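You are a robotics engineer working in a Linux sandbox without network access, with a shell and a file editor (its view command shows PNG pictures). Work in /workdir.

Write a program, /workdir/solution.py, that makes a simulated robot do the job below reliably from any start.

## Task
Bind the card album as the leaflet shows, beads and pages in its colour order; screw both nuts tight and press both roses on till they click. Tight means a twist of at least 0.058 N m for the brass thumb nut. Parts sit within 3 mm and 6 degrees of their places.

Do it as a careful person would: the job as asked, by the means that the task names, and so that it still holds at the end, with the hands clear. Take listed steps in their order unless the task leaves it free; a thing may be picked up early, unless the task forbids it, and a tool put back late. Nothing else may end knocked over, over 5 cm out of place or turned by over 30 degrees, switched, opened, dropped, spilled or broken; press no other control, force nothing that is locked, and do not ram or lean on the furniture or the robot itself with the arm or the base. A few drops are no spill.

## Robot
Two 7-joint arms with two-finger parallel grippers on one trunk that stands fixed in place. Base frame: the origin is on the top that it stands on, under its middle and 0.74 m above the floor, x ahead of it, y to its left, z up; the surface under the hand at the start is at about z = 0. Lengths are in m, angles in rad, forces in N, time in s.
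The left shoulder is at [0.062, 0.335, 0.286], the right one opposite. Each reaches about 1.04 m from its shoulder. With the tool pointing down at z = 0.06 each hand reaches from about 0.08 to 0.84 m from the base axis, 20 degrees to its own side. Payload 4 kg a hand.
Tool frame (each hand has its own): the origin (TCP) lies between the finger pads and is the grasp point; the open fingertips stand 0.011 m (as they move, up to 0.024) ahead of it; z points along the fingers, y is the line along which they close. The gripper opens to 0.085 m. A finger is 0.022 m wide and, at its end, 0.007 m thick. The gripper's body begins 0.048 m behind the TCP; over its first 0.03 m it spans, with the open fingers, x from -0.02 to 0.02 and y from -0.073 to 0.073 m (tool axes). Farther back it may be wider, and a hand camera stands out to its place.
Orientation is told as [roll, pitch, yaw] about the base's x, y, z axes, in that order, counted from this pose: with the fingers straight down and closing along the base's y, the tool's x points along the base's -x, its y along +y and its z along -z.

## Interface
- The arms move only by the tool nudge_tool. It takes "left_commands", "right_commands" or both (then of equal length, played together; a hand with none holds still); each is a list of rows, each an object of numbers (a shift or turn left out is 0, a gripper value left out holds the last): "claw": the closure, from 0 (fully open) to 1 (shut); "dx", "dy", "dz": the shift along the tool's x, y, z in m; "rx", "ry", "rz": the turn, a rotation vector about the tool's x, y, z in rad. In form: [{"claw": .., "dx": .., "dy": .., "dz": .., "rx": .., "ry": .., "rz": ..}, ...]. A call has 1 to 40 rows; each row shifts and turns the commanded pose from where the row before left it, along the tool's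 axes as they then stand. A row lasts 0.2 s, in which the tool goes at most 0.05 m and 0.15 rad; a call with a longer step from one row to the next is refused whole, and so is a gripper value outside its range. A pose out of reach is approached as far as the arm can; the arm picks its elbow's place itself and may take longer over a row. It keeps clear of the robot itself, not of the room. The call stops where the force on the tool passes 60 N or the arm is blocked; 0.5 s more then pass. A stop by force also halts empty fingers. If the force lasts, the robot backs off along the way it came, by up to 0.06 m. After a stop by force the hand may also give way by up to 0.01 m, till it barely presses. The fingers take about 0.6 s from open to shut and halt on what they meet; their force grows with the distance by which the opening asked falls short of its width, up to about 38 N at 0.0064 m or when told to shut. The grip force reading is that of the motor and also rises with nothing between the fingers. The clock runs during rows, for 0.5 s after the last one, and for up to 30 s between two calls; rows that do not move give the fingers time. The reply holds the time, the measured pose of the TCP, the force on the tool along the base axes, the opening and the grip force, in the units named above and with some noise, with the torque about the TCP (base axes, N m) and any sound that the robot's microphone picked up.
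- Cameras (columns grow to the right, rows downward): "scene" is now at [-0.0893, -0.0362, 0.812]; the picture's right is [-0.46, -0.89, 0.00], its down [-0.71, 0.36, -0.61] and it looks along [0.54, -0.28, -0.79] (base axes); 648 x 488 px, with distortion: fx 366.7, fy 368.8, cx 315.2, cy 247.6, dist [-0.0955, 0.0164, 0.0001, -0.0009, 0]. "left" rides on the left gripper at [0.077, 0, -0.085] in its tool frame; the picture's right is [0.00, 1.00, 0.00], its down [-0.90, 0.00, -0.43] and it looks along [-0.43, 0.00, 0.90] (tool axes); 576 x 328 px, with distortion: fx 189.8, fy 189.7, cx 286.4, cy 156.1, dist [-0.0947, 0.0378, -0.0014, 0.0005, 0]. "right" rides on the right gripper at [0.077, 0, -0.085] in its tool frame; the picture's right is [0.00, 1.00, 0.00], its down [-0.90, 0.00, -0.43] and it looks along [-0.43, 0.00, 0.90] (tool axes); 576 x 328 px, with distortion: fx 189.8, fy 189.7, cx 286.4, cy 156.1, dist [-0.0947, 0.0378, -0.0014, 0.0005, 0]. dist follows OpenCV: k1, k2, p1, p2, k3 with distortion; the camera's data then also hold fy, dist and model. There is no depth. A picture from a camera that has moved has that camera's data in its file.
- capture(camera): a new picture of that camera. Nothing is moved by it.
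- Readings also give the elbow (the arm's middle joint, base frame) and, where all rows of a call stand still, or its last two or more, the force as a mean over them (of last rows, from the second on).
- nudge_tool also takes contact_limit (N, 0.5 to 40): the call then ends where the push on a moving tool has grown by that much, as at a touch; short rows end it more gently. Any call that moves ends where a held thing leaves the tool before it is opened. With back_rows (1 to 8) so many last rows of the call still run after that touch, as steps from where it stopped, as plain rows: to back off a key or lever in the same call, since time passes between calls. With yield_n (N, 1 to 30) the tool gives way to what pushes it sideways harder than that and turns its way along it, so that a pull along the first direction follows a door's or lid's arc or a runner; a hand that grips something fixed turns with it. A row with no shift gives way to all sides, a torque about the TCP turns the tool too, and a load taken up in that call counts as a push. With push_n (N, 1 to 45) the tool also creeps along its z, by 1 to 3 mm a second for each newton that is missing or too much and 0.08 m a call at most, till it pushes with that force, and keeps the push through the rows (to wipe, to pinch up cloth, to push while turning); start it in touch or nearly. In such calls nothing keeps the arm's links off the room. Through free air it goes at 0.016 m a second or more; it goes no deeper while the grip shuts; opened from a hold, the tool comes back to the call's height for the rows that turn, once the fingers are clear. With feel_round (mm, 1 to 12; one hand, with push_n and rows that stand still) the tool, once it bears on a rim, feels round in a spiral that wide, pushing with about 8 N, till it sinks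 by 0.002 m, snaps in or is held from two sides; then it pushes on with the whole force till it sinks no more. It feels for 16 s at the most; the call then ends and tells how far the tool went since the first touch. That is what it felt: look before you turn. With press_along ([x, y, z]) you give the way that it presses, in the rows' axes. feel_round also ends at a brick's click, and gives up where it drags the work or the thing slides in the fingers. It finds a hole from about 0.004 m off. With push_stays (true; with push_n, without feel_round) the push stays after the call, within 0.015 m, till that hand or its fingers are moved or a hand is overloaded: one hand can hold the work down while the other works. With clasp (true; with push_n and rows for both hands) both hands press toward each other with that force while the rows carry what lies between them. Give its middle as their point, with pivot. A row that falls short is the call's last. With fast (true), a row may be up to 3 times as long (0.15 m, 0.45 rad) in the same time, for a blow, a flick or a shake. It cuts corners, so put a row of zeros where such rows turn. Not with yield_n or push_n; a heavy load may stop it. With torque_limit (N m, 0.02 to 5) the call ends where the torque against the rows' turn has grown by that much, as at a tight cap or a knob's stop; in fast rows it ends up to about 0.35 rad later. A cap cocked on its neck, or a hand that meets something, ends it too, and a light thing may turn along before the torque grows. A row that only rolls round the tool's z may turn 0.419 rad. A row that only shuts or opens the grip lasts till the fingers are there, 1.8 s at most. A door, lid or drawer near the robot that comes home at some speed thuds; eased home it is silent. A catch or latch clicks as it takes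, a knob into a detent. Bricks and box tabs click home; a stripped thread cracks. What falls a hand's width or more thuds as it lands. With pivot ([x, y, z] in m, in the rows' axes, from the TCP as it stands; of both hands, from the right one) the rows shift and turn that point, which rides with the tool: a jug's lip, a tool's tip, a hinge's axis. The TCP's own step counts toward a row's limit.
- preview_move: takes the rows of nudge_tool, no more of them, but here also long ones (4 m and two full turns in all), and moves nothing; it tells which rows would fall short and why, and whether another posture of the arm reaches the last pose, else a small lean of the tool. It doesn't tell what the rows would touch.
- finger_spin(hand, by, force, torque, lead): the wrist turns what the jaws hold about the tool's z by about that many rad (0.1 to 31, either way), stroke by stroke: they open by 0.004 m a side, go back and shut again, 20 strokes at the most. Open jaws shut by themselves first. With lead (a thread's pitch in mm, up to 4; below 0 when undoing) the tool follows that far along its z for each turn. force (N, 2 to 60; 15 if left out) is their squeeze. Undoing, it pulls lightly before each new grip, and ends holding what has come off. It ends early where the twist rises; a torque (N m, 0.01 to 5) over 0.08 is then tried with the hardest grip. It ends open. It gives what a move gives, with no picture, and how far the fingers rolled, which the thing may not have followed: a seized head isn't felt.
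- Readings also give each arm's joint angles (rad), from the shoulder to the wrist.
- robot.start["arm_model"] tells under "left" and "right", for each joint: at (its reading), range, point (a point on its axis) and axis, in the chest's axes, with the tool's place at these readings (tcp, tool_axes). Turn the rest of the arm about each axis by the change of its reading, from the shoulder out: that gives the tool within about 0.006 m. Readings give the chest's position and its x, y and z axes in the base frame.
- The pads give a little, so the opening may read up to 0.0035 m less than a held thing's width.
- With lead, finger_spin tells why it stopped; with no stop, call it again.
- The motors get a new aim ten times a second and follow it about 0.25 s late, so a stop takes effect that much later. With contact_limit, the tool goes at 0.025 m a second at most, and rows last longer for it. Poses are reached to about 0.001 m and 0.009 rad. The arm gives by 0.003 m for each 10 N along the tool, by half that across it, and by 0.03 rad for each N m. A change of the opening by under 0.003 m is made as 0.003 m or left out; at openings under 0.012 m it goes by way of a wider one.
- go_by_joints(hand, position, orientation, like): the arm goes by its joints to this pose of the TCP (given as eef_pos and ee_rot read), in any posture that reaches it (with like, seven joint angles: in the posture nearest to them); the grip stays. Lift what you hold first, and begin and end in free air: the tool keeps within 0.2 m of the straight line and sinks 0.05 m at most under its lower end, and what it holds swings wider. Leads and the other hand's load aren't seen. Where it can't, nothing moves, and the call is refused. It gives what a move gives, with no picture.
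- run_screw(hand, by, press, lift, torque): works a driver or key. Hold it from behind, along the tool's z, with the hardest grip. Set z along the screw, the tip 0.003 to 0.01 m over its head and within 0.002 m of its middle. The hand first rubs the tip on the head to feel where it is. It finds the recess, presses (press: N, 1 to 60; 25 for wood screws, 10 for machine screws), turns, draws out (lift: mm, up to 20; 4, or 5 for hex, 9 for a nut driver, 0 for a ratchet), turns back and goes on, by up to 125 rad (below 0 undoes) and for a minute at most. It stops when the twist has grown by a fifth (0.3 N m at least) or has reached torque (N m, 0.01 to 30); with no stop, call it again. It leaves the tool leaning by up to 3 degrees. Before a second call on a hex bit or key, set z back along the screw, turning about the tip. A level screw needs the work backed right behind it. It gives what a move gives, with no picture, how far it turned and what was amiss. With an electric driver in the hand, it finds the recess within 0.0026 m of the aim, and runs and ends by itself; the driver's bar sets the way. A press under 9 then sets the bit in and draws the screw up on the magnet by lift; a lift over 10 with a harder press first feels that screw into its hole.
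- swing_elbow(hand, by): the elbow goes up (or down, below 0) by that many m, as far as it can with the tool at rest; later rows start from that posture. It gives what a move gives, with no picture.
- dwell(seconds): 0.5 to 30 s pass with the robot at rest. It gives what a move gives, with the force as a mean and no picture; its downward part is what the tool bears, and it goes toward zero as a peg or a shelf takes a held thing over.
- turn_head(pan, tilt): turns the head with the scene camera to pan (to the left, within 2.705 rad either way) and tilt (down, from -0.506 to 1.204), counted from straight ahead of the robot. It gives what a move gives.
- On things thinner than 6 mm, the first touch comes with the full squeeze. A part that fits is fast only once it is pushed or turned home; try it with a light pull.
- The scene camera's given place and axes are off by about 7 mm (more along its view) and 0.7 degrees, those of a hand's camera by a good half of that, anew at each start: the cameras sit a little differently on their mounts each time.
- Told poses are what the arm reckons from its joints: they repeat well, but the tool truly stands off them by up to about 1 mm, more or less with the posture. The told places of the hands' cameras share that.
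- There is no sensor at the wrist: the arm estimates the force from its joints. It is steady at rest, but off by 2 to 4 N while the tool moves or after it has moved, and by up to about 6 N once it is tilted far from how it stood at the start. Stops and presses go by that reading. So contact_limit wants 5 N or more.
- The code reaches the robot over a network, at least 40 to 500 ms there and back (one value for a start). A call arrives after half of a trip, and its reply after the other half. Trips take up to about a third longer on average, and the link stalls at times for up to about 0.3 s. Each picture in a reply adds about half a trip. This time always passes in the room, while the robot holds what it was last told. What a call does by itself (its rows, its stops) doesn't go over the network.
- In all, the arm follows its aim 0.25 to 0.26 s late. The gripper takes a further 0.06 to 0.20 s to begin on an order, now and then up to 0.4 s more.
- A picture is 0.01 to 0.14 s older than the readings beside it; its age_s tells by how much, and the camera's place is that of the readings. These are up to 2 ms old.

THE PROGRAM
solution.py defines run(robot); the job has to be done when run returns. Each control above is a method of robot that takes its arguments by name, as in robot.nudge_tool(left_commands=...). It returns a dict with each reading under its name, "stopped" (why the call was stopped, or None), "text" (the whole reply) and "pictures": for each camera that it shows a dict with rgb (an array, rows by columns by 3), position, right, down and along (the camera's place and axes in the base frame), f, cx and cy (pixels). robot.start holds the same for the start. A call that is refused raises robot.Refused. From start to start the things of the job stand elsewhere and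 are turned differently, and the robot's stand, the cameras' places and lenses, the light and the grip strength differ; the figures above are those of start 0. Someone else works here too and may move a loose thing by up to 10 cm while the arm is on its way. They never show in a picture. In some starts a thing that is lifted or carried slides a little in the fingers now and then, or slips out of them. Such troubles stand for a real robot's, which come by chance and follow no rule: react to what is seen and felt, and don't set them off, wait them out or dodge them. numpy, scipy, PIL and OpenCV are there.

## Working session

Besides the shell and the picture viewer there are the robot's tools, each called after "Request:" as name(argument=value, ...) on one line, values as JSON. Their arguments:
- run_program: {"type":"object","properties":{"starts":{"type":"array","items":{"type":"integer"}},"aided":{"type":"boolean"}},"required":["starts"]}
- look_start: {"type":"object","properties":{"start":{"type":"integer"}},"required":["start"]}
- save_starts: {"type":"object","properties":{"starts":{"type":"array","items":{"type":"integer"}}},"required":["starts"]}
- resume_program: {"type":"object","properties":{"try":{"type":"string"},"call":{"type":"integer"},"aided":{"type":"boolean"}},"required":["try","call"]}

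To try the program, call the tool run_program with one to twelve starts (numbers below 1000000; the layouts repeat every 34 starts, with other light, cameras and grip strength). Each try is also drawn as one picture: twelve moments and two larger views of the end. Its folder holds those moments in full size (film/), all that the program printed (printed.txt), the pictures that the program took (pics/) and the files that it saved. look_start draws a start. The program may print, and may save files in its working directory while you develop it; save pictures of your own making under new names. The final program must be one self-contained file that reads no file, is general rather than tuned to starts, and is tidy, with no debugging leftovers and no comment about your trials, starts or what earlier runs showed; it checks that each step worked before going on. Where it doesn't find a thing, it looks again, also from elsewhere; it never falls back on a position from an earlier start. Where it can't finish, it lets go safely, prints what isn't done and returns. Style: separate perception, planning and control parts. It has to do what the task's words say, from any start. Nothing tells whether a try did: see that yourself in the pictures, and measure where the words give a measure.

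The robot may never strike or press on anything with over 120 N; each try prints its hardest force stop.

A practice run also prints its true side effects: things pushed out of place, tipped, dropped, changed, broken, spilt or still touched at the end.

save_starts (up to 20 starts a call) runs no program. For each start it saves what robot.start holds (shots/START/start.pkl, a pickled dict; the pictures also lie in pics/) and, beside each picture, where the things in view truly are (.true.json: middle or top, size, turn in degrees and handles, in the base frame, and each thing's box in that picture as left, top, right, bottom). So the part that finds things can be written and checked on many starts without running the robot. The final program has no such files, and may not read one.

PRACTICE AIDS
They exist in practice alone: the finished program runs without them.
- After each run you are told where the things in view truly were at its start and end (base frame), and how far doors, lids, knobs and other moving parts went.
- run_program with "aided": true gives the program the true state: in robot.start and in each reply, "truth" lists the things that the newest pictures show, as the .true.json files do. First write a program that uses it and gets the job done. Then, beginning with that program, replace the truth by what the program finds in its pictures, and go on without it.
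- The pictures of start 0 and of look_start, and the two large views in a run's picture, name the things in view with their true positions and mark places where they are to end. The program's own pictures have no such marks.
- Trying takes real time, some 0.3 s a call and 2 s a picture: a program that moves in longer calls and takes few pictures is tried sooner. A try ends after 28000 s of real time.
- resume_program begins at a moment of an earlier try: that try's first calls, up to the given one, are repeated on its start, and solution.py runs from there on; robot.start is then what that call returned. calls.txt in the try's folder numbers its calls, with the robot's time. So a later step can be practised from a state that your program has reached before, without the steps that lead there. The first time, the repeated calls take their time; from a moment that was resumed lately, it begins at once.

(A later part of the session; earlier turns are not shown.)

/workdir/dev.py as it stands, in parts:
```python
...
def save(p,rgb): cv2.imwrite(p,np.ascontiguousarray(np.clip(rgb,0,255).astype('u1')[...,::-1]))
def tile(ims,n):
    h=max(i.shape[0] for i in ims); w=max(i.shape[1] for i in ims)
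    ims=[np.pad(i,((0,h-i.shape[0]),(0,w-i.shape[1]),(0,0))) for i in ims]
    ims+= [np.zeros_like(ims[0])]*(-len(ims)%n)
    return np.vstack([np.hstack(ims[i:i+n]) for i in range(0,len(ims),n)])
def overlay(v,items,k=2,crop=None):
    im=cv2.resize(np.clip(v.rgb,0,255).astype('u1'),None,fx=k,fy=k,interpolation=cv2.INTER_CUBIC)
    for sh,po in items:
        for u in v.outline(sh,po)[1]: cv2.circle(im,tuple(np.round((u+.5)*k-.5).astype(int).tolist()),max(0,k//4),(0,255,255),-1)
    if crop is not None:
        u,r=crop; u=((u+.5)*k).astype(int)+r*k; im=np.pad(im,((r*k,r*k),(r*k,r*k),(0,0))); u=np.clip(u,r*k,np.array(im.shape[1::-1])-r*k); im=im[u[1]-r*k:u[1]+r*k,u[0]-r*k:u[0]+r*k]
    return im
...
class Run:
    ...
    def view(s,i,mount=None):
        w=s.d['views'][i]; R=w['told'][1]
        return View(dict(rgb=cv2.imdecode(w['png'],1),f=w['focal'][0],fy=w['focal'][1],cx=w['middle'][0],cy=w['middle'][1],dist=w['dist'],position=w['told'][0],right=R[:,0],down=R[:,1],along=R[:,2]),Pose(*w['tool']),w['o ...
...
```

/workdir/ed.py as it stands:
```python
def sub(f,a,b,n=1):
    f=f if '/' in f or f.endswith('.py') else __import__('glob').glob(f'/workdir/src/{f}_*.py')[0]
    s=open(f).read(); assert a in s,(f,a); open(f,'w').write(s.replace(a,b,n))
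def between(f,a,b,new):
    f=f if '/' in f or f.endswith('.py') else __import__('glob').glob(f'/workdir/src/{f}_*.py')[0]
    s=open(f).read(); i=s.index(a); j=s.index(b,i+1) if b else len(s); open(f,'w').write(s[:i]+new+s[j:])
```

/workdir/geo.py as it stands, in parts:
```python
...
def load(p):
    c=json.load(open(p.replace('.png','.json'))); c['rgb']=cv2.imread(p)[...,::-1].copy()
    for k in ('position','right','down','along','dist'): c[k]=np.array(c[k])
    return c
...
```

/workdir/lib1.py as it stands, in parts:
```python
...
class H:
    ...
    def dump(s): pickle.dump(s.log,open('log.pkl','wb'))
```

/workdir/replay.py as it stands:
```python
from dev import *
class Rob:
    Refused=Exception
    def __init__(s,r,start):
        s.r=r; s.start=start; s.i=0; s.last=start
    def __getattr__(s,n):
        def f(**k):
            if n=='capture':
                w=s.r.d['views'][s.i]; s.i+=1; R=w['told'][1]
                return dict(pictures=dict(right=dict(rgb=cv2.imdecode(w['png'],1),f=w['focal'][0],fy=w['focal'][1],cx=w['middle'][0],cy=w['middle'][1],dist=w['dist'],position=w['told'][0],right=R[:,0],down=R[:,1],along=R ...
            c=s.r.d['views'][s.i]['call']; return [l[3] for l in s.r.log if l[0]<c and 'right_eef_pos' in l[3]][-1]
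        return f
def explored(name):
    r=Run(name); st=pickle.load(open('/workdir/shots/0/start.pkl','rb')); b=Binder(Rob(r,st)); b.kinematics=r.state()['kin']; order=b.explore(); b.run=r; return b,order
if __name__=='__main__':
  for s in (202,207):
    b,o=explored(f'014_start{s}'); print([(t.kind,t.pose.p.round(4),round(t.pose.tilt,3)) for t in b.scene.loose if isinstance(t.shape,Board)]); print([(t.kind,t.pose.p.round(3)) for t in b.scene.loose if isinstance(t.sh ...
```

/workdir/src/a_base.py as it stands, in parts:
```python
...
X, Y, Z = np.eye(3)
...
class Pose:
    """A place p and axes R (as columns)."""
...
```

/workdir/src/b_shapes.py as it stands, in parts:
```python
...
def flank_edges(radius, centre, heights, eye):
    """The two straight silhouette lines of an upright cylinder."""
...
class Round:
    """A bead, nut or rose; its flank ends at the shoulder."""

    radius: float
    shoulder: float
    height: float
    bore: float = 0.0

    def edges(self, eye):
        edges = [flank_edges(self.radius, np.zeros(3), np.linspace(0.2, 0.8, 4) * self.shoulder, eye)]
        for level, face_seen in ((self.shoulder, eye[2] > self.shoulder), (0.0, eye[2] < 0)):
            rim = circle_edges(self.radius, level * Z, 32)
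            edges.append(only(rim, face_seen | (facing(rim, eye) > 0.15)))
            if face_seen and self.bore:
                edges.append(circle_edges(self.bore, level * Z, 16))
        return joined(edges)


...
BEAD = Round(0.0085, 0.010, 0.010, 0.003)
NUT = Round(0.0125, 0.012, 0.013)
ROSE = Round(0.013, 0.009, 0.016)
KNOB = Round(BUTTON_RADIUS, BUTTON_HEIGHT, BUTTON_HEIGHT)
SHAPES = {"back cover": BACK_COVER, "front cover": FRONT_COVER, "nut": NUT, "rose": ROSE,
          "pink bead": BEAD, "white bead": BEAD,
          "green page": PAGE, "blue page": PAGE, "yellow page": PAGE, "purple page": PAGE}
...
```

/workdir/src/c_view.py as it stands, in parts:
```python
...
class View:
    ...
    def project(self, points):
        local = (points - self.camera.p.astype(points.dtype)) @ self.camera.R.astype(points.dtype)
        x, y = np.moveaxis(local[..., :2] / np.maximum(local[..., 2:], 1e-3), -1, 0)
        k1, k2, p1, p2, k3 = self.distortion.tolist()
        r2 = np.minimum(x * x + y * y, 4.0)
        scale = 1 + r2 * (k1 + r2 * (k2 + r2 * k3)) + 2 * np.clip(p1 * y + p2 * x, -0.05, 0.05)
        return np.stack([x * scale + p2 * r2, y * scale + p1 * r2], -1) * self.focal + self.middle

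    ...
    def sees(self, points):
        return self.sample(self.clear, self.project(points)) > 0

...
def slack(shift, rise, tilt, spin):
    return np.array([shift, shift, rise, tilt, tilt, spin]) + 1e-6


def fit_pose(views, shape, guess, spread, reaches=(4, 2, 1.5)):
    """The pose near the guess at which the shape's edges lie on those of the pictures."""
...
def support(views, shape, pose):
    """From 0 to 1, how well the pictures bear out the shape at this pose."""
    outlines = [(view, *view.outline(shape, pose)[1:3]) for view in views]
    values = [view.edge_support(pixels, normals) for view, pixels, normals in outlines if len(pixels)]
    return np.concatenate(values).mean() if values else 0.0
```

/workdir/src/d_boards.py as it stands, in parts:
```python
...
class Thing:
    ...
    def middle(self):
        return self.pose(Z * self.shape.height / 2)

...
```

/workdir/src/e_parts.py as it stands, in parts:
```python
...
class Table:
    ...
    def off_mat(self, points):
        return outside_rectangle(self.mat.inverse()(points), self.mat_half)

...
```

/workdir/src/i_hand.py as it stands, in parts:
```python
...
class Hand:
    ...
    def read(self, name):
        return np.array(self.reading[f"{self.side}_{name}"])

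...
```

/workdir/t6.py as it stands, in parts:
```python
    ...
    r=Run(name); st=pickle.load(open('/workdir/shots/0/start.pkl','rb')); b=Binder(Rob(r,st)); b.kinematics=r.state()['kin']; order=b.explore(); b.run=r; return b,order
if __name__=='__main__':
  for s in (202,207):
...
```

```bash
cd /workdir; for s in 0 7 10 12 14 16 20; do echo == $s; grep -E "FREE|DWELL|SPIN|STROKE|nut z|  T |touch|Error" runs/016_start$s/notes.txt | cut -d' ' -f3- | cut -c1-260; done
```

```text
== 0
t58 FREE 0.040 0.042 [0.07 0.14 0.05] ["right joints allow a turn about the tool's z of: [6.283, -1.047]", 'stopped in row 2 (right hand): the torque grew by the amount asked; the commanded pose is now the measured one']
t60 FREE 0.040 -0.126 [ 0.01  0.16 -0.08] ["right joints allow a turn about the tool's z of: [6.283, -0.873]", 'stopped in row 3 (right hand): the torque grew by the amount asked; the commanded pose is now the measured one']
t61 FREE 0.070 0.089 [-0.02  0.21  0.14] ["right joints allow a turn about the tool's z of: [6.283, -1.047]", 'stopped in row 3 (right hand): the torque grew by the amount asked; the commanded pose is now the measured one']
t63 FREE 0.070 -0.197 [0.1  0.15 0.06] ["right joints allow a turn about the tool's z of: [6.283, -0.698]", 'stopped in row 4 (right hand): the torque grew by the amount asked; the commanded pose is now the measured one']
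t67 FREE 0.120 0.934 [-0.05  0.19  0.03] ["right joints allow a turn about the tool's z of: [5.585, -1.745]"]
t70 FREE 0.120 -0.934 [0.14 0.29 0.11] ["right joints allow a turn about the tool's z of: [6.283, -0.698]"]
t71 DWELL [0.14 0.26 0.11]
t73 DWELL [0.16 0.29 0.12]
t74 DWELL [0.15 0.29 0.11]
t76 DWELL [0.16 0.3  0.11]
t77 DWELL [0.14 0.28 0.12]
t79 DWELL [0.14 0.28 0.1 ]
t104 nut touch -3.086
t169 SPIN 17.900 {'lead': 1.0} -5.886 [ 510.5 -186.9  101.5] ['fingers rolled: 17.907', 'strokes: 6']
t169   nut z [ 512.05 -185.45   76.16]
t241 SPIN 17.900 {'lead': 1.0} -6.986 [ 510.9 -185.   100.4] ['fingers rolled: 16.93', 'strokes: 6']
t241   nut z [ 510.81 -184.84   76.68]
t278 SPIN 17.900 {'lead': 1.0} -7.186 [ 511.2 -183.7  100.2] ['fingers rolled: 3.316', 'strokes: 4', 'stopped: the twist at the wrist rose to the torque asked for']
t278   nut z [ 510.51 -183.23   74.11]
== 7
t83 nut touch -3.461
t148 SPIN 17.900 {'lead': 2.5} -4.461 [ 507.  -183.9  103.9] ['fingers rolled: 17.907', 'strokes: 6']
t148   nut z [ 506.34 -184.42   76.9 ]
t207 SPIN 17.900 {'lead': 2.5} -6.061 [ 507.8 -183.3  102.3] ['fingers rolled: 13.614', 'strokes: 5']
t207   nut z [ 507.31 -182.88   74.4 ]
t293 SPIN 17.900 {'lead': 2.5} -6.661 [ 507.1 -182.7  101.7] ['heard: thud', 'fingers rolled: 15.132', 'strokes: 8', 'stopped: the twist at the wrist rose to the torque asked for']
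t293   nut z [ 506.87 -181.26   72.35]
== 10
t67 nut touch -3.477
t131 SPIN 17.900 {} -5.877 [ 520.1 -187.4  102.1] ['fingers rolled: 17.907', 'strokes: 6']
t131   nut z [ 519.14 -187.65   76.95]
t175 SPIN 9 {} -7.177 [ 519.1 -187.1  100.8] ['fingers rolled: 9.006', 'strokes: 4']
t175   nut z [ 519.49 -186.66   75.48]
t182 STROKE 0.069 0.024 -7.177 -7.077 [ 0.  -2.7  3.9] [ 0.35 -0.02 -0.09] ["right joints allow a turn about the tool's z of: [4.189, -3.84]", 'stopped in row 3 (right hand): the torque grew by the amount asked; the commanded pose is now the measured one']
t184   nut z [ 518.99 -188.14   77.18]
t192 STROKE 0.488 0.025 -4.377 -4.377 [-0.8 -2.   4.3] [ 0.1  -0.07  0.01] ["right joints allow a turn about the tool's z of: [4.887, -3.142]", 'stopped in row 7 (right hand): the torque grew by the amount asked; the commanded pose is now the measured one']
t194   nut z [ 520.04 -187.33   80.62]
t200 STROKE 0.026 0.025 -1.377 -1.277 [-0.1  0.4  2.8] [-0.03  0.17 -0.15] ["right joints allow a turn about the tool's z of: [5.411, -2.618]", 'stopped in row 2 (right hand): the torque grew by the amount asked; the commanded pose is now the measured one']
t203   nut z [ 520.06 -186.88   84.29]
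t212 STROKE 1.640 0.024 1.223 0.623 [-1.  -1.2  3.8] [-0.06 -0.1  -0.11] ["right joints allow a turn about the tool's z of: [3.665, -4.363]", 'stopped in row 20 (right hand): the torque grew by the amount asked; the commanded pose is now the measured one']
t215    T [np.float64(-0.12), np.float64(-0.12), np.float64(-0.12)]
t218   nut z [ 522.27 -186.81   83.18]
t230 STROKE 2.529 0.000 4.123 3.723 [-5.2 -2.5 14.5] [0.38 0.   0.02] ["right joints allow a turn about the tool's z of: [2.269, -5.76]"]
t234    T [np.float64(0.01), np.float64(0.02), np.float64(0.03)]
t237   nut z [ 522.1  -186.72   88.57]
t244 STROKE 0.094 0.024 0.623 0.723 [-0.9 -0.3  2.9] [ 0.05 -0.15  0.08] ["right joints allow a turn about the tool's z of: [4.887, -3.142]", 'stopped in row 3 (right hand): the torque grew by the amount asked; the commanded pose is now the measured one']
t248    T [np.float64(0.07), np.float64(0.07), np.float64(0.07)]
t250   nut z [ 521.69 -186.7    85.69]
== 12
t64 nut touch -4.209
t127 SPIN 17.900 {} -6.309 [ 510.5 -187.8  102.8] ['fingers rolled: 17.907', 'strokes: 6']
t127   nut z [ 510.54 -186.86   76.09]
t170 SPIN 9 {} -7.009 [ 511.1 -188.6  102.1] ['fingers rolled: 9.006', 'strokes: 4']
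t170   nut z [ 511.11 -189.36   74.71]
t183 STROKE 2.447 0.025 -10.609 -47.009 [-4.  -1.3 11.5] [ 0.14 -0.12  0.26] ["right joints allow a turn about the tool's z of: [1.222, -6.283]"]
t185   nut z [ 511.25 -186.64   35.92]
t200 STROKE 2.592 0.022 -53.809 -54.609 [-6.5 -4.1 14.8] [ 0.02 -0.39  0.12] ["right joints allow a turn about the tool's z of: [1.92, -6.109]"]
t202   nut z [ 513.32 -189.4    28.75]
t216 STROKE 2.564 0.025 -58.809 -59.409 [-5.4 -2.  15.2] [-0.09 -0.07  0.23] ["right joints allow a turn about the tool's z of: [2.094, -5.934]"]
t219   nut z [ 513.33 -188.24   23.74]
t226 STROKE 0.094 0.028 -63.609 -63.609 [-1.  -1.  -0.4] [ 0.14 -0.05  0.17] ["right joints allow a turn about the tool's z of: [5.061, -2.967]", 'stopped in row 3 (right hand): the torque grew by the amount asked; the commanded pose is now the measured one']
t230    T [np.float64(0.15), np.float64(0.16), np.float64(0.15)]
t232   nut z [ 512.73 -187.71   21.6 ]
t237 STROKE 0.049 0.026 -60.809 -60.809 [-0.5  0.3 -0.1] [-0.14  0.06  0.09] ["right joints allow a turn about the tool's z of: [5.411, -2.618]", 'stopped in row 2 (right hand): the torque grew by the amount asked; the commanded pose is now the measured one']
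t240    T [np.float64(0.08), np.float64(0.07), np.float64(0.07)]
t243   nut z [ 512.31 -189.06   25.22]
t253 STROKE 1.505 0.024 -58.109 -58.409 [-2.1  0.6  0.6] [-0.05 -0.24  0.24] ["right joints allow a turn about the tool's z of: [3.84, -4.189]", 'stopped in row 18 (right hand): the torque grew by the amount asked; the commanded pose is now the measured one']
t256    T [np.float64(0.23), np.float64(0.24), np.float64(0.23)]
t258   nut z [ 514.69 -187.98   28.05]
== 14
t68 nut touch -3.414
t132 SPIN 17.900 {} -6.114 [ 508.4 -185.9  102.2] ['fingers rolled: 17.907', 'strokes: 6']
t132   nut z [ 507.29 -186.8    76.53]
t176 SPIN 9 {} -6.914 [ 506.5 -185.9  101.4] ['fingers rolled: 9.006', 'strokes: 4']
t176   nut z [ 505.76 -185.96   75.38]
t188 STROKE 2.428 0.024 -9.714 -26.114 [-5.5 -0.3 13.9] [-0.14 -0.21  0.27] ["right joints allow a turn about the tool's z of: [1.222, -6.283]"]
t190   nut z [ 506.5  -185.9    57.77]
t204 STROKE 2.634 0.024 -32.114 -52.514 [-4.4 -0.3 12.6] [-0.26 -0.4   0.31] ["right joints allow a turn about the tool's z of: [1.92, -6.283]"]
t207   nut z [ 507.68 -184.12   31.38]
t221 STROKE 2.606 0.024 -56.414 -57.214 [-3.4  1.8 14.5] [-0.34 -0.44  0.12] ["right joints allow a turn about the tool's z of: [2.269, -5.934]"]
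t224   nut z [ 507.57 -183.77   26.85]
t236 STROKE 1.868 0.028 -62.914 -63.714 [-3.9 -0.9 -0.1] [ 0.08 -0.38  0.12] ["right joints allow a turn about the tool's z of: [3.142, -5.061]", 'stopped in row 22 (right hand): the torque grew by the amount asked; the commanded pose is now the measured one']
t239    T [np.float64(0.09), np.float64(0.08), np.float64(0.09)]
t242   nut z [ 509.35 -183.24   21.53]
t250 STROKE 0.329 0.027 -60.514 -61.614 [-2.7  1.   0.7] [-0.36 -0.29  0.12] ["right joints allow a turn about the tool's z of: [4.887, -3.142]", 'stopped in row 5 (right hand): the torque grew by the amount asked; the commanded pose is now the measured one']
t253    T [np.float64(0.11), np.float64(0.1), np.float64(0.1)]
t255   nut z [ 510.42 -182.06   23.83]
t261 STROKE 0.047 0.024 -58.014 -57.814 [-2.9 -0.1  1.3] [ 0.02 -0.41 -0.04] ["right joints allow a turn about the tool's z of: [5.411, -2.618]", 'stopped in row 2 (right hand): the torque grew by the amount asked; the commanded pose is now the measured one']
t264    T [np.float64(-0.09), np.float64(-0.08), np.float64(-0.07)]
t266   nut z [ 509.21 -182.89   28.11]
== 16
t78 nut touch -3.622
t142 SPIN 17.900 {} -4.922 [ 509.9 -191.3  104. ] ['fingers rolled: 17.907', 'strokes: 6']
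t142   nut z [ 510.33 -190.94   77.23]
t187 SPIN 9 {} -5.222 [ 509.9 -190.4  103.7] ['fingers rolled: 9.006', 'strokes: 4']
t187   nut z [ 509.12 -191.77   75.98]
t199 STROKE 2.447 0.025 -7.022 -23.522 [-3.4 -0.2 13.7] [-0.16  0.02  0.18] ["right joints allow a turn about the tool's z of: [1.222, -6.283]"]
t202   nut z [ 509.62 -190.46   60.69]
t216 STROKE 2.630 0.025 -30.022 -50.622 [-0.9 -1.3 18.5] [0.12 0.17 0.12] ["right joints allow a turn about the tool's z of: [1.92, -6.109]"]
t219   nut z [ 510.93 -190.21   33.11]
t233 STROKE 2.634 0.021 -54.122 -54.522 [-3.7 -0.4 16.4] [-0.29 -0.26  0.07] ["right joints allow a turn about the tool's z of: [2.094, -5.934]"]
t236   nut z [ 509.23 -191.31   28.61]
t249 STROKE 2.557 0.025 -59.522 -59.822 [-0.7 -1.7 16.3] [0.03 0.   0.5 ] ["right joints allow a turn about the tool's z of: [2.269, -5.76]"]
t254    T [np.float64(0.31), np.float64(0.19), np.float64(0.11)]
t257   nut z [ 511.02 -190.37   22.89]
t270 STROKE 2.611 0.028 -64.522 -69.422 [ 1.7 -3.2 17.5] [ 0.  -0.1  0.2] ["right joints allow a turn about the tool's z of: [2.094, -5.934]"]
t274    T [np.float64(0.07), np.float64(0.02), np.float64(-0.01)]
t277   nut z [ 512.51 -191.49   13.25]
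t291 STROKE 2.540 0.029 -70.522 -70.822 [ 1.6  1.1 20.5] [-0.09  0.43  0.27] ["right joints allow a turn about the tool's z of: [2.094, -5.934]"]
t295    T [np.float64(0.15), np.float64(0.04), np.float64(0.19)]
t298   nut z [ 512.4  -189.78   12.65]
== 20
t69 nut touch -3.657
t132 SPIN 17.900 {} -6.457 [ 510.  -184.9  101.9] ['fingers rolled: 17.907', 'strokes: 6']
t132   nut z [ 510.06 -184.71   77.  ]
t177 SPIN 9 {} -6.357 [ 510.6 -185.1  102. ] ['fingers rolled: 9.006', 'strokes: 4']
t177   nut z [ 509.32 -185.99   75.95]
t188 STROKE 2.443 0.024 -6.657 -7.657 [ 0.1 -1.3  7.4] [0.17 0.29 0.06] ["right joints allow a turn about the tool's z of: [1.222, -6.283]"]
t191   nut z [ 509.11 -185.67   75.88]
t204 STROKE 2.536 0.024 -11.157 -11.957 [-1.5 -0.8  8.6] [0.04 0.02 0.06] ["right joints allow a turn about the tool's z of: [1.745, -6.109]"]
t207   nut z [ 510.12 -184.88   74.49]
t220 STROKE 2.504 0.024 -13.857 -14.757 [0.1 0.  7.9] [ 0.01 -0.05  0.01] ["right joints allow a turn about the tool's z of: [2.094, -5.934]"]
t223   nut z [ 510.6  -185.59   68.19]
t235 STROKE 2.569 0.025 -17.557 -20.257 [ 1.3 -0.9  7.9] [-0.22 -0.12  0.23] ["right joints allow a turn about the tool's z of: [1.92, -6.109]"]
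t239    T [np.float64(0.12), np.float64(0.07), np.float64(0.05)]
t242   nut z [ 511.25 -186.4    63.67]
t255 STROKE 2.600 0.024 -23.957 -25.257 [-1.5  1.1  7.9] [ 0.29 -0.12  0.29] ["right joints allow a turn about the tool's z of: [2.094, -5.934]"]
t258    T [np.float64(0.18), np.float64(0.1), np.float64(0.07)]
t261   nut z [ 508.35 -183.47   56.34]
t274 STROKE 2.615 0.024 -28.957 -32.157 [2.7 0.7 7.1] [-0.28 -0.13  0.25] ["right joints allow a turn about the tool's z of: [2.094, -5.934]"]
t278    T [np.float64(0.11), np.float64(0.05), np.float64(0.03)]
t281   nut z [ 511.41 -184.31   50.04]
```

```bash
cd /workdir; for s in 1 9 17 23 24; do echo == $s; grep -E "TOUCH|FEEL|PUSH|rose at|Error|GaveUp| UP|posts|held" runs/016_start$s/notes.txt | cut -d' ' -f3- | cut -c1-300; done
```

```text
== 1
t69 held [-0.1962 -0.3725 -0.1055] [-0. -0.  0.] 0.551
t69 posts 0.855 [0.51 0.7  0.41 0.7 ]
t73 TOUCH (0, 0) [0.7, -0.4, -0.8] ["right joints allow a turn about the tool's z of: [6.283, -0.873]", "stopped in row 3 (right hand): the force on the tool changed by as much as was asked; the commanded pose now lies on the row's line, as far along as the tool got"]
t80   stop: nudge_tool stopped in row 10 (right hand): it sank and bears again, or is held fr [0.5527, -0.3423, 0.0347] [-1.9, -0.9, 2.9]
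t80 FEEL [-3.8, 2.7, -6.7] [-1.9 -0.9  2.9] ["right joints allow a turn about the tool's z of: [6.283, -0.873]", 'the right tool went since the first touch: [-0.0041, 0.0031, -0.006]', 'heard: snap', 'stopped in row 10 (right hand): it sank and bears again, or is held from two sides; the commanded p
t81 UP [-3.4, 2.4, -5.7] [-0.6 -1.5  0.4]
t86 rose at [ 0.4357 -0.2856  0.4622] 0.982
t99 held [0.4638 0.0673 0.2099] [ 0.  0. -0.] 0.623
t99 posts 0.834 [0.72 0.34 0.43 0.34]
t103 TOUCH (1.5, 1.5) [2.0, 1.0, -0.9] ["right joints allow a turn about the tool's z of: [6.283, -0.698]", "stopped in row 3 (right hand): the force on the tool changed by as much as was asked; the commanded pose now lies on the row's line, as far along as the tool got"]
t109   stop: nudge_tool stopped in row 10 (right hand): it sank and bears again, or is held fr [0.5947, -0.3427, 0.0348] [0.1, -0.9, 2.4]
t109 FEEL [-2.8, -0.2, -7.0] [ 0.1 -0.9  2.4] ["right joints allow a turn about the tool's z of: [6.283, -0.698]", 'the right tool went since the first touch: [-0.0049, -0.0014, -0.0059]', 'heard: snap', 'stopped in row 10 (right hand): it sank and bears again, or is held from two sides; the command
t110 UP [-2.4, -0.4, -6.0] [ 1.8 -0.9  0.9]
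t114 rose at [0.5327 0.0633 0.6253] 0.000
== 9
t78 held [ 0.3756 -0.012   0.2449] [ 0. -0.  0.] 0.614
t78 posts 0.650 [0.54 0.51 0.44 0.51]
t83 TOUCH (0, 0) [-0.6, -0.5, -2.0] ["right joints allow a turn about the tool's z of: [6.283, -0.698]", "stopped in row 3 (right hand): the force on the tool changed by as much as was asked; the commanded pose now lies on the row's line, as far along as the tool got"]
t86   stop: nudge_tool stopped in row 10 (right hand): it sank and bears again, or is held fr [0.5571, -0.3451, 0.035] [-0.9, 1.7, 0.1]
t86 FEEL [-0.1, 0.2, -6.8] [-0.9  1.7  0.1] ["right joints allow a turn about the tool's z of: [6.283, -0.698]", 'the right tool went since the first touch: [-0.0002, 0.0004, -0.0018]', 'heard: snap', 'stopped in row 10 (right hand): it sank and bears again, or is held from two sides; the commanded 
t87 UP [0.1, 0.0, -5.7] [-0.9  2.  -0.1]
t92 rose at [ 0. -0. -0.] 0.000
t107 held [0.2543 0.1275 0.1342] [-0.  0. -0.] 0.622
t107 posts 0.757 [ 0.77 -0.57  0.72 -0.57]
t112 TOUCH (0, -2) [0.3, -2.2, -1.1] ["right joints allow a turn about the tool's z of: [6.283, -0.698]", "stopped in row 3 (right hand): the force on the tool changed by as much as was asked; the commanded pose now lies on the row's line, as far along as the tool got"]
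t119   stop: nudge_tool stopped in row 10 (right hand): it sank and bears again, or is held fr [0.5991, -0.342, 0.0335] [-3.1, 1.6, 2.8]
t119 FEEL [0.1, 3.2, -8.5] [-3.1  1.6  2.8] ["right joints allow a turn about the tool's z of: [6.283, -0.698]", 'the right tool went since the first touch: [-0.0005, 0.0055, -0.0076]', 'heard: snap', 'stopped in row 10 (right hand): it sank and bears again, or is held from two sides; the commanded 
t120 UP [0.3, 3.3, -8.5] [-2.3  1.8  0.8]
t125 rose at [ 0.28  1.14 -0.35] 0.913
== 17
t63 held [0.7661 0.103  0.5459] [-0. -0. -0.] 0.699
t63 posts 0.565 [0.42 0.23 0.33 0.23]
t68 TOUCH (-1, 0) [-1.3, 0.2, -6.2] ["right joints allow a turn about the tool's z of: [6.283, -0.698]", 'heard: snap', "stopped in row 3 (right hand): the force on the tool changed by as much as was asked; the commanded pose now lies on the row's line, as far along as the tool got"]
t85 FEEL [-0.8, 4.6, -6.7] [-2.7 -4.3  7.5] ["right joints allow a turn about the tool's z of: [6.283, -0.873]", 'the right tool went since the first touch: [-0.0003, 0.0044, -0.0005]']
t88 PUSH [-0.0, 4.9, -8.8] [-9.1 -5.2 35.4] ["right joints allow a turn about the tool's z of: [6.283, -0.873]"]
t89 UP [0.3, 5.0, -8.8] [-8.7 -4.7 34. ]
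t94 rose at [1.22 0.64 0.47] 0.973
t107 held [ 0.5093 -0.2269  0.1132] [-0. -0. -0.] 0.711
t107 posts 0.701 [0.3  0.02 0.21 0.02]
t111 TOUCH (2, 0) [1.9, -0.0, -1.0] ["right joints allow a turn about the tool's z of: [6.283, -0.698]", "stopped in row 3 (right hand): the force on the tool changed by as much as was asked; the commanded pose now lies on the row's line, as far along as the tool got"]
t117   stop: nudge_tool stopped in row 10 (right hand): it sank and bears again, or is held fr [0.5976, -0.3317, 0.0346] [-1.6, -1.5, 2.7]
t117 FEEL [-0.7, 6.4, -6.1] [-1.6 -1.5  2.7] ["right joints allow a turn about the tool's z of: [6.283, -0.698]", 'the right tool went since the first touch: [-0.0031, 0.0062, -0.0051]', 'heard: snap', 'stopped in row 10 (right hand): it sank and bears again, or is held from two sides; the commanded
t118 UP [-0.6, 6.1, -5.5] [-0.7 -1.4  0.8]
t123 rose at [0.9048 0.8015 0.8886] 0.957
== 23
t68 held [-0.5609  0.3385 -0.7052] [0. 0. 0.] 0.600
t68 posts 0.497 [0.99 0.54 0.79 0.54]
t72 TOUCH (-1, 0) [-1.4, -0.1, -2.1] ["right joints allow a turn about the tool's z of: [6.283, -0.873]", 'heard: snap', "stopped in row 3 (right hand): the force on the tool changed by as much as was asked; the commanded pose now lies on the row's line, as far along as the tool got"]
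t90 FEEL [-1.7, 5.0, -5.9] [-3.6 -1.9  7.7] ["right joints allow a turn about the tool's z of: [6.283, -0.873]", 'the right tool went since the first touch: [-0.0005, 0.0047, -0.0003]']
t92 PUSH [-0.5, 5.2, -8.2] [-8.6 -1.7 34.3] ["right joints allow a turn about the tool's z of: [6.283, -0.873]"]
t94 UP [-0.8, 5.2, -8.0] [-9.4 -2.5 32.9]
t98 rose at [ 0.8296  0.9671 -0.1813] 0.957
t111 held [0.5813 0.1692 0.4159] [ 0. -0. -0.] 0.659
t111 posts 0.784 [0.57 0.15 0.38 0.15]
t116 TOUCH (-3, 0) [-3.4, 0.3, -1.0] ["right joints allow a turn about the tool's z of: [6.283, -0.698]", "stopped in row 3 (right hand): the force on the tool changed by as much as was asked; the commanded pose now lies on the row's line, as far along as the tool got"]
t123   stop: nudge_tool stopped in row 10 (right hand): it sank and bears again, or is held fr [0.5961, -0.343, 0.0353] [-0.5, 0.3, 1.8]
t123 FEEL [-1.4, -3.3, -6.3] [-0.5  0.3  1.8] ["right joints allow a turn about the tool's z of: [6.283, -0.698]", 'the right tool went since the first touch: [0.0018, -0.0035, -0.0052]', 'heard: snap', 'stopped in row 10 (right hand): it sank and bears again, or is held from two sides; the commande
t124 UP [-1.0, -3.7, -5.8] [ 0.6  0.6 -0.7]
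t128 rose at [-0.1003  0.0672 -0.2378] 0.938
== 24
t94 held [0.3868 0.3087 0.0032] [ 0. -0.  0.] 0.707
t94 posts 0.841 [0.42 0.9  0.35 0.9 ]
t98 TOUCH (0, 2) [-0.2, 1.4, -5.9] ["right joints allow a turn about the tool's z of: [6.283, -0.873]", 'heard: snap', "stopped in row 3 (right hand): the force on the tool changed by as much as was asked; the commanded pose now lies on the row's line, as far along as the tool got"]
t115 FEEL [-0.6, 6.2, -6.4] [-3.2 -3.4  8.6] ["right joints allow a turn about the tool's z of: [6.283, -0.873]", 'the right tool went since the first touch: [-0.0006, 0.0048, -0.0001]']
t118 PUSH [0.2, 6.6, -6.4] [-9.9 -4.3 34.6] ["right joints allow a turn about the tool's z of: [6.283, -0.873]"]
t118 UP [0.3, 6.8, -6.5] [-9.6 -4.6 33.3]
t124 rose at [0.805  0.6712 0.1486] 0.966
t137 held [-0.1104  0.3583  0.0324] [0. 0. 0.] 0.613
t137 posts 0.784 [0.22 0.34 0.07 0.34]
t140 TOUCH (-1, 0) [-1.0, 0.4, -5.8] ["right joints allow a turn about the tool's z of: [6.283, -0.698]", 'heard: snap', "stopped in row 3 (right hand): the force on the tool changed by as much as was asked; the commanded pose now lies on the row's line, as far along as the tool got"]
t158 FEEL [-2.5, 3.8, -6.6] [-3.8 -4.1  9.3] ["right joints allow a turn about the tool's z of: [6.283, -0.698]", 'the right tool went since the first touch: [-0.0016, 0.0037, -0.0001]']
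t160 PUSH [-0.9, 5.1, -6.7] [-9.5 -4.  35.5] ["right joints allow a turn about the tool's z of: [6.283, -0.698]"]
t161 UP [-0.9, 5.4, -6.7] [-8.  -4.3 32.8]
t166 rose at [-0.1693  0.9667 -0.6447] 0.886
```

```bash
cd /workdir; grep RIM runs/015_start9/notes.txt; cat > t1.py <<'E'
from dev import *
import re
r=Run('015_start9'); ims=[]
for l in open(r.dir+'/notes.txt'):
    if 'RIM' in l:
        i=int(l.split()[1][1:]); m=np.array(l[l.index('[')+1:l.index(']')].split(),float); v=r.view(i); ims.append(overlay(v,[],4,(v.project(m[None])[0],26)))
for s in (1,17,24):
    r=Run(f'016_start{s}'); L=open(r.dir+'/notes.txt').read().split('\n')
    for key in ('examined rose','hover','held'):
        l=[x for x in L if key in x][0]; i=int(l.split()[1][1:]); v=r.view(i)
        if key=='examined rose': m=np.array(l[l.index('[')+1:l.index(']')].split(),float); p=Pose(m)
        if key=='held':
            g=[x for x in L if 'gripped' in x][0]; h=np.array(g[g.index('[')+1:g.index(']')].split(),float)/1e3+np.array(l[l.index('[')+1:l.index(']')].split(),float)/1e3; p=Pose(v.tool(h))
        if key!='hover': ims.append(overlay(v,[(ROSE,p)],4,(v.project(p(Z[None]*.007))[0],26)))
save('v/a.png',tile(ims,6))
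E
python t1.py
```

```text
c40 p11 t103 RIM nut [ 0.428  -0.1495  0.0254]
c42 p12 t107 RIM nut [ 0.428  -0.1495  0.0254]
c44 p13 t112 RIM nut [ 0.428  -0.1495  0.0254]
c57 p16 t142 RIM rose [ 0.416  -0.2455  0.0247]
c59 p17 t146 RIM rose [ 0.416  -0.2455  0.0247]
c61 p18 t151 RIM rose [ 0.416  -0.2455  0.0247]
```

View /workdir/v/a.png

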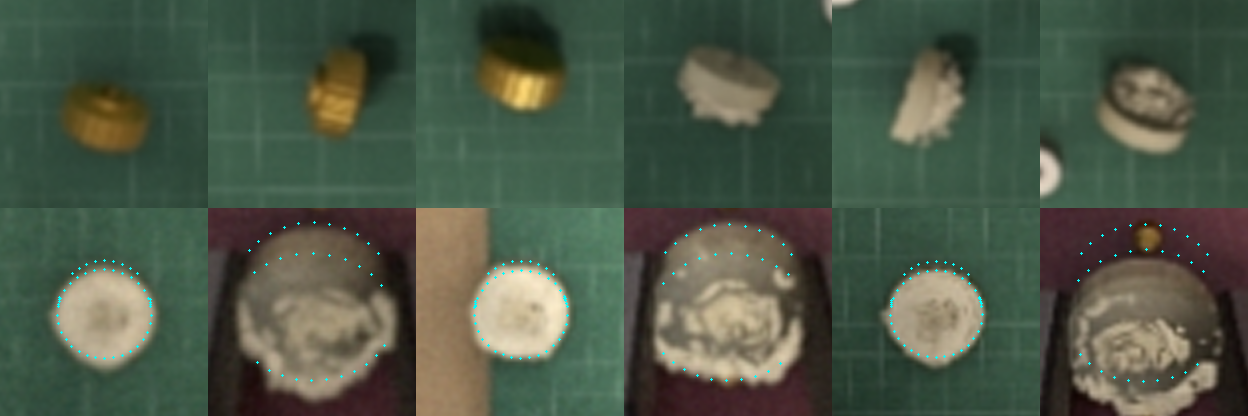

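```bash
cd /workdir; cat > t1.py <<'E'
from dev import *
def vec(l,k=0):
    parts=l.split('[')[1:]; return np.array(parts[k].split(']')[0].split(),float)
def cases(kind,runs):
    out=[]
    for name in runs:
        r=Run(name); g=None; ex=None
        for l in open(r.dir+'/notes.txt'):
            w=l.split()
            if len(w)<4 or w[0][0]!='c': continue
            if w[3]=='examined': ex=(w[4],vec(l),float(w[-2]))
            if w[3]=='hover' and ex[0]==kind and ex[2]<1: out.append(('hover',r.view(int(w[1][1:])),ex[1]+vec(l)/1e3))
            if w[3]=='gripped': g=vec(l)/1e3; print(ex[0],w[4],end='; ') if ex[0]==kind else 0
            if w[3]=='held' and ex[0]==kind and g is not None: v=r.view(int(w[1][1:])); out.append(('held',v,v.tool(g))); g=None
    return out
@dataclass(frozen=True)
class R2(Round):
    foot: float=0.
    def edges(s,eye):
        p,t=Round(s.radius,s.shoulder-s.foot,s.height).edges(eye-Z*s.foot); return p+Z*s.foot,t
if __name__=='__main__':
  C=cases('rose',[f'016_start{s}' for s in (1,9,17,23,24)])
  print()
  for rad in (.013,.0135,.014,.0145):
    for sh in (.008,.009,.010,.011):
        S=R2(rad,sh,.016); o={'hover':[],'held':[]}
        for k,v,p in C:
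            f=fit_pose([v],S,Pose(p),slack(.001,.0003,0,0),(3,2,1.5)); o[k].append(np.r_[support([v],S,f),(f.p-p)@v.tool.R*1e3])
        print(rad,sh,np.mean(o['hover'],0).round(2),np.mean(o['held'],0).round(2))
  C=cases('nut',[f'016_start{s}' for s in (0,7,10,12,14,16,20)]); print()
  for foot in (0,.001,.002,.003,.004):
    for sh in (.009,.010,.011,.012,.013,.014):
        S=R2(.0125,sh,.016,0,foot); o={'hover':[],'held':[]}
        for k,v,p in C:
            f=fit_pose([v],S,Pose(p),slack(.001,.0003,0,0),(3,2,1.5)); o[k].append(np.r_[support([v],S,f),(f.p-p)@v.tool.R*1e3])
        print(foot,sh,np.mean(o['hover'],0).round(2),np.mean(o['held'],0).round(2))
  save('v/a.png',tile([overlay(v,[(NUT,Pose(p))],4,(v.project(p[None]+Z*.007)[0],28)) for k,v,p in C[:10]],5))
E
python t1.py
```

```text
rose 0.027; rose 0.027; rose 0.026; rose 0.026; rose 0.026; rose 0.027; rose 0.027; rose 0.026; rose 0.027; rose 0.027; rose 0.027; 
0.013 0.008 [ 0.7   0.01  0.1  -0.04] [ 0.62  0.03 -0.12 -0.01]
0.013 0.009 [ 0.71  0.05  0.02 -0.03] [ 0.65  0.16  0.12 -0.01]
0.013 0.01 [ 0.7   0.22 -0.08 -0.02] [0.67 0.24 0.14 0.01]
0.013 0.011 [ 0.68  0.37 -0.1  -0.01] [0.65 0.28 0.16 0.03]
0.0135 0.008 [ 0.74 -0.11  0.   -0.02] [ 0.63 -0.05  0.05  0.  ]
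0.0135 0.009 [ 0.72  0.24 -0.03  0.01] [0.64 0.03 0.04 0.  ]
0.0135 0.01 [ 0.7   0.41 -0.06  0.04] [0.62 0.19 0.11 0.02]
0.0135 0.011 [ 0.68  0.49 -0.1   0.04] [0.59 0.07 0.03 0.01]
0.014 0.008 [ 0.75 -0.56 -0.14  0.02] [ 0.6  -0.27 -0.16 -0.01]
0.014 0.009 [ 0.72 -0.17 -0.15  0.04] [ 0.59 -0.27  0.11 -0.02]
0.014 0.01 [ 0.69  0.23 -0.2   0.06] [ 0.54 -0.07  0.22  0.01]
0.014 0.011 [ 0.64  0.49 -0.22  0.06] [0.5  0.02 0.09 0.02]
0.0145 0.008 [ 0.69 -0.63 -0.38  0.02] [ 0.6  -0.32 -0.09 -0.01]
0.0145 0.009 [ 0.66 -0.36 -0.27  0.02] [ 0.55 -0.59  0.05 -0.01]
0.0145 0.01 [ 0.63 -0.05 -0.13  0.02] [ 0.51 -0.45  0.06 -0.01]
0.0145 0.011 [ 0.59  0.11 -0.03  0.04] [ 0.45 -0.41  0.18 -0.01]
nut 0.024; nut 0.025; nut 0.025; nut 0.024; nut 0.025; nut 0.024; nut 0.025; nut 0.025; 
0 0.009 [ 0.74 -1.49 -0.01 -0.1 ] [ 0.68 -1.69  0.32 -0.14]
0 0.01 [ 0.73 -1.01 -0.02 -0.07] [ 0.64 -1.06  0.35 -0.08]
0 0.011 [ 0.7  -0.51 -0.07 -0.03] [ 0.6  -0.35  0.32 -0.04]
0 0.012 [ 0.68 -0.02 -0.    0.03] [0.54 0.29 0.35 0.04]
0 0.013 [0.66 0.47 0.01 0.08] [0.49 0.48 0.38 0.07]
0 0.014 [0.65 0.91 0.01 0.11] [0.45 0.19 0.01 0.01]
0.001 0.009 [ 0.75 -1.36  0.02 -0.11] [ 0.7  -1.44  0.32 -0.14]
0.001 0.01 [ 0.74 -0.98 -0.02 -0.07] [ 0.68 -1.08  0.4  -0.09]
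0.001 0.011 [ 0.72 -0.48 -0.07 -0.03] [ 0.63 -0.42  0.38 -0.02]
0.001 0.012 [ 0.7   0.   -0.01  0.03] [0.59 0.31 0.32 0.04]
0.001 0.013 [0.68 0.5  0.02 0.09] [0.54 0.4  0.27 0.05]
0.001 0.014 [0.66 0.97 0.01 0.12] [ 0.5   0.   -0.1   0.02]
0.002 0.009 [ 0.75 -1.3   0.03 -0.11] [ 0.69 -1.02  0.4  -0.1 ]
0.002 0.01 [ 0.75 -0.92 -0.   -0.08] [ 0.7  -0.86  0.37 -0.1 ]
0.002 0.011 [ 0.74 -0.5  -0.08 -0.02] [ 0.67 -0.48  0.43 -0.01]
0.002 0.012 [ 0.72 -0.03  0.    0.03] [0.63 0.24 0.42 0.04]
0.002 0.013 [0.7  0.52 0.02 0.09] [0.56 0.31 0.04 0.03]
0.002 0.014 [0.67 0.95 0.02 0.12] [ 0.53  0.   -0.15  0.01]
0.003 0.009 [ 0.75 -1.44  0.03 -0.12] [ 0.56 -0.39  0.29 -0.04]
0.003 0.01 [ 0.75 -0.95 -0.07 -0.09] [ 0.7  -0.78  0.3  -0.11]
0.003 0.011 [ 0.75 -0.49 -0.08 -0.04] [ 0.69 -0.27  0.41 -0.05]
0.003 0.012 [ 0.74 -0.09  0.01  0.03] [0.67 0.13 0.44 0.07]
0.003 0.013 [0.71 0.43 0.02 0.09] [0.59 0.44 0.08 0.06]
0.003 0.014 [0.69 0.88 0.02 0.12] [ 0.52 -0.04 -0.11  0.01]
0.004 0.009 [ 0.75 -1.45  0.03 -0.12] [ 0.45 -0.22  0.23 -0.03]
0.004 0.01 [ 0.75 -0.95 -0.07 -0.09] [ 0.65 -0.77  0.15 -0.09]
0.004 0.011 [ 0.75 -0.48 -0.07 -0.04] [ 0.7  -0.21  0.34 -0.05]
0.004 0.012 [ 0.75 -0.04  0.01  0.03] [0.69 0.34 0.43 0.03]
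0.004 0.013 [0.73 0.42 0.02 0.09] [0.65 0.67 0.46 0.1 ]
0.004 0.014 [0.71 0.85 0.02 0.12] [ 0.54  0.44 -0.06  0.05]
```

View /workdir/v/a.png

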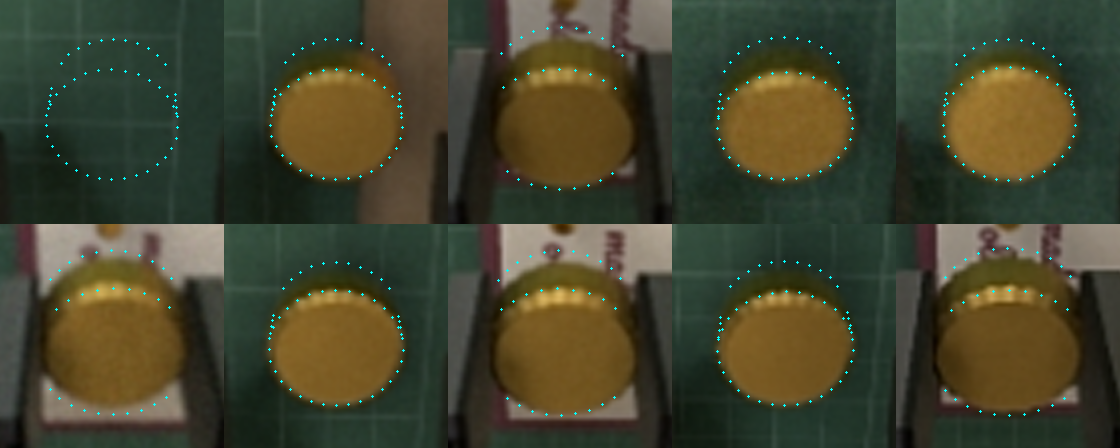

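```bash
cd /workdir; grep -B3 -A8 -m1 "hover" runs/016_start0/notes.txt | cut -c1-150; cat > t2.py <<'E'
from ed import *
sub('b','''    """A bead, nut or rose; its flank ends at the shoulder."""''','''    """A bead, nut or rose; its flank runs from its foot to its shoulder."""''')
sub('b','''    bore: float = 0.0
''','''    bore: float = 0.0
    foot: float = 0.0
''')
sub('b','''        edges = [flank_edges(self.radius, np.zeros(3), np.linspace(0.2, 0.8, 4) * self.shoulder, eye)]
        for level, face_seen in ((self.shoulder, eye[2] > self.shoulder), (0.0, eye[2] < 0)):''','''        edges = [flank_edges(self.radius, np.zeros(3), np.linspace(self.foot, self.shoulder, 6)[1:-1], eye)]
        for level, face_seen in ((self.shoulder, eye[2] > self.shoulder), (self.foot, eye[2] < self.foot)):''')
sub('b','NUT = Round(0.0125, 0.012, 0.013)','NUT = Round(0.0125, 0.012, 0.013, foot=0.0038)')
sub('b','ROSE = Round(0.013, 0.009, 0.016)','ROSE = Round(0.0135, 0.0085, 0.016)')
E
python t2.py; cat > t3.py <<'E'
from replay import *
from collections import Counter
names=sys.argv[1:] or [os.path.basename(f) for p in ('014','015','016','008') for f in sorted(glob.glob(f'runs/{p}*'))]
for n in names:
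    try: b,o=explored(n)
    except Exception as e: print(n,'ERR',repr(e)[:60]); continue
    c=Counter(t.kind for t in b.scene.loose); pickle.dump(enc(b.scene),open(f'v/{n}.pkl','wb'))
    print(n,'L%d'%(int(n.split('start')[1])%34),'want pink',2*o.count('pink bead'),'got',c['pink bead'],c['white bead'],c['nut'],c['rose'],sum(isinstance(t.shape,Board) for t in b.scene.loose),flush=True)
E
time python t3.py
```

```text
c33 p8 t77 DWELL [0.14 0.28 0.12]
c34 p8 t79 DWELL [0.14 0.28 0.1 ]
c36 p9 t81 examined nut [ 0.4738 -0.0524  0.0059] 0.000 0.901
c38 p10 t84 hover [-0.2795  0.1611  0.0024] 0.151 1.000
c41 p11 t88 examined nut [ 0.6145 -0.0257  0.006 ] 0.000 0.786
c43 p12 t92 hover [-0.34  1.6  -0.03] 0.705 1.000
c45 p12 t96 gripped 0.024 [-0.27  0.   24.14] [-0.27  0.32 24.14]
c48 p13 t100 held [0.0555 0.5387 0.2502] [0. 0. 0.] 0.495
c48 p13 t100 posts 0.676 [ 0.15 -0.06  0.26 -0.06]
c49 p13 t102 lined up [0.4553 0.036  0.5138] [-3.   0.   6.6]
c50 p13 t104   stop: nudge_tool stopped in row 4 (right hand): the force on the tool changed by as muc [0.5102, -0.1853, 0.1043] [-0.6, -0.5, 1.2]
c50 p13 t104 nut touch -3.086
014_start200 L30 want pink 6 got 6 4 2 2 5
014_start201 L31 want pink 6 got 6 4 2 2 5
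014_start202 L32 want pink 6 got 6 4 2 2 5
014_start203 L33 want pink 6 got 6 4 2 2 5
014_start204 L0 want pink 6 got 6 4 2 2 5
014_start205 L1 want pink 6 got 6 4 2 2 5
014_start206 L2 want pink 6 got 6 4 2 2 5
014_start207 L3 want pink 6 got 6 4 2 2 5
014_start208 L4 want pink 6 got 6 4 2 2 5
014_start209 L5 want pink 6 got 6 5 2 1 5
014_start210 L6 want pink 6 got 6 4 2 2 5
014_start211 L7 want pink 6 got 6 4 2 2 5
015_start1 L1 want pink 6 got 6 4 2 2 5
015_start13 L13 want pink 6 got 6 5 2 1 5
015_start5 L5 want pink 6 got 6 5 2 1 5
015_start6 L6 want pink 6 got 6 4 2 2 5
015_start8 L8 want pink 6 got 6 4 2 2 5
015_start9 L9 want pink 6 got 6 4 2 2 5
016_start0 L0 want pink 6 got 6 4 2 2 5
016_start1 L1 want pink 6 got 6 4 2 2 5
016_start10 L10 want pink 6 got 6 4 2 2 5
016_start12 L12 want pink 6 got 6 4 2 2 5
016_start14 L14 want pink 6 got 6 5 2 1 5
016_start16 L16 want pink 6 got 6 4 2 2 5
016_start17 L17 want pink 6 got 6 4 2 2 5
016_start20 L20 want pink 6 got 6 4 2 2 5
016_start23 L23 want pink 6 got 6 4 2 2 5
016_start24 L24 want pink 6 got 6 4 2 2 5
016_start7 L7 want pink 6 got 6 4 2 2 5
016_start9 L9 want pink 6 got 6 4 2 2 5
008_start105 L3 want pink 6 got 6 4 2 2 5
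008_start106 L4 want pink 6 got 6 4 2 2 5
008_start107 L5 want pink 6 got 6 5 2 1 5
008_start108 L6 want pink 6 got 6 4 2 2 5
008_start110 L8 want pink 6 got 6 4 2 2 5
008_start111 L9 want pink 6 got 6 4 2 2 5
008_start112 L10 want pink 6 got 6 4 2 2 5
008_start113 L11 want pink 6 got 6 5 2 1 5
008_start115 L13 want pink 6 got 6 5 2 1 5
008_start116 L14 want pink 6 got 6 5 2 1 5
008_start117 L15 want pink 6 got 6 4 2 2 5
008_start119 L17 want pink 6 got 6 4 2 2 5
real	5m21.472s
user	5m40.805s
sys	0m14.472s
```

```bash
cd /workdir; cat > t1.py <<'E'
from dev import *
ims=[]
for n in ('014_start209','015_start13','016_start14','008_start113'):
    sc=dec(pickle.load(open(f'v/{n}.pkl','rb'))); r=Run(n); s=int(n.split('start')[1])%34
    T=[t['centre'] for f in glob.glob(f'shots/{s}/pics/*.true.json') for t in json.load(open(f))['things'] if 'bead' in t['name']]
    w=max([t for t in sc.loose if t.kind=='white bead'],key=lambda t:np.linalg.norm(np.array(T)[:,:2]-t.middle[:2],axis=1).min()); print(n,w.middle,sc.table.off_mat(w.middle),sc.table.right_edge)
    vs=sorted([r.view(i) for i in range(7)],key=lambda v:np.linalg.norm(v.camera.p-w.middle)+1-v.sees(w.middle[None])[0])[:3]
    for v in vs: ims.append(overlay(v,[],4,(v.project(w.middle[None])[0],24)))
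save('v/a.png',tile(ims,6))
E
python t1.py
```

```text
014_start209 [ 0.7349 -0.3836  0.005 ] 0.0035982599258422843 -0.4140000081062317
015_start13 [ 0.6867 -0.3796  0.005 ] 0.0010590424537658683 -0.41249999761581424
016_start14 [ 0.4496 -0.3839  0.005 ] 0.005862432829062958 -0.4141415095329285
008_start113 [ 0.72  -0.385  0.005] 0.00644838919542623 -0.4119700201749802
```

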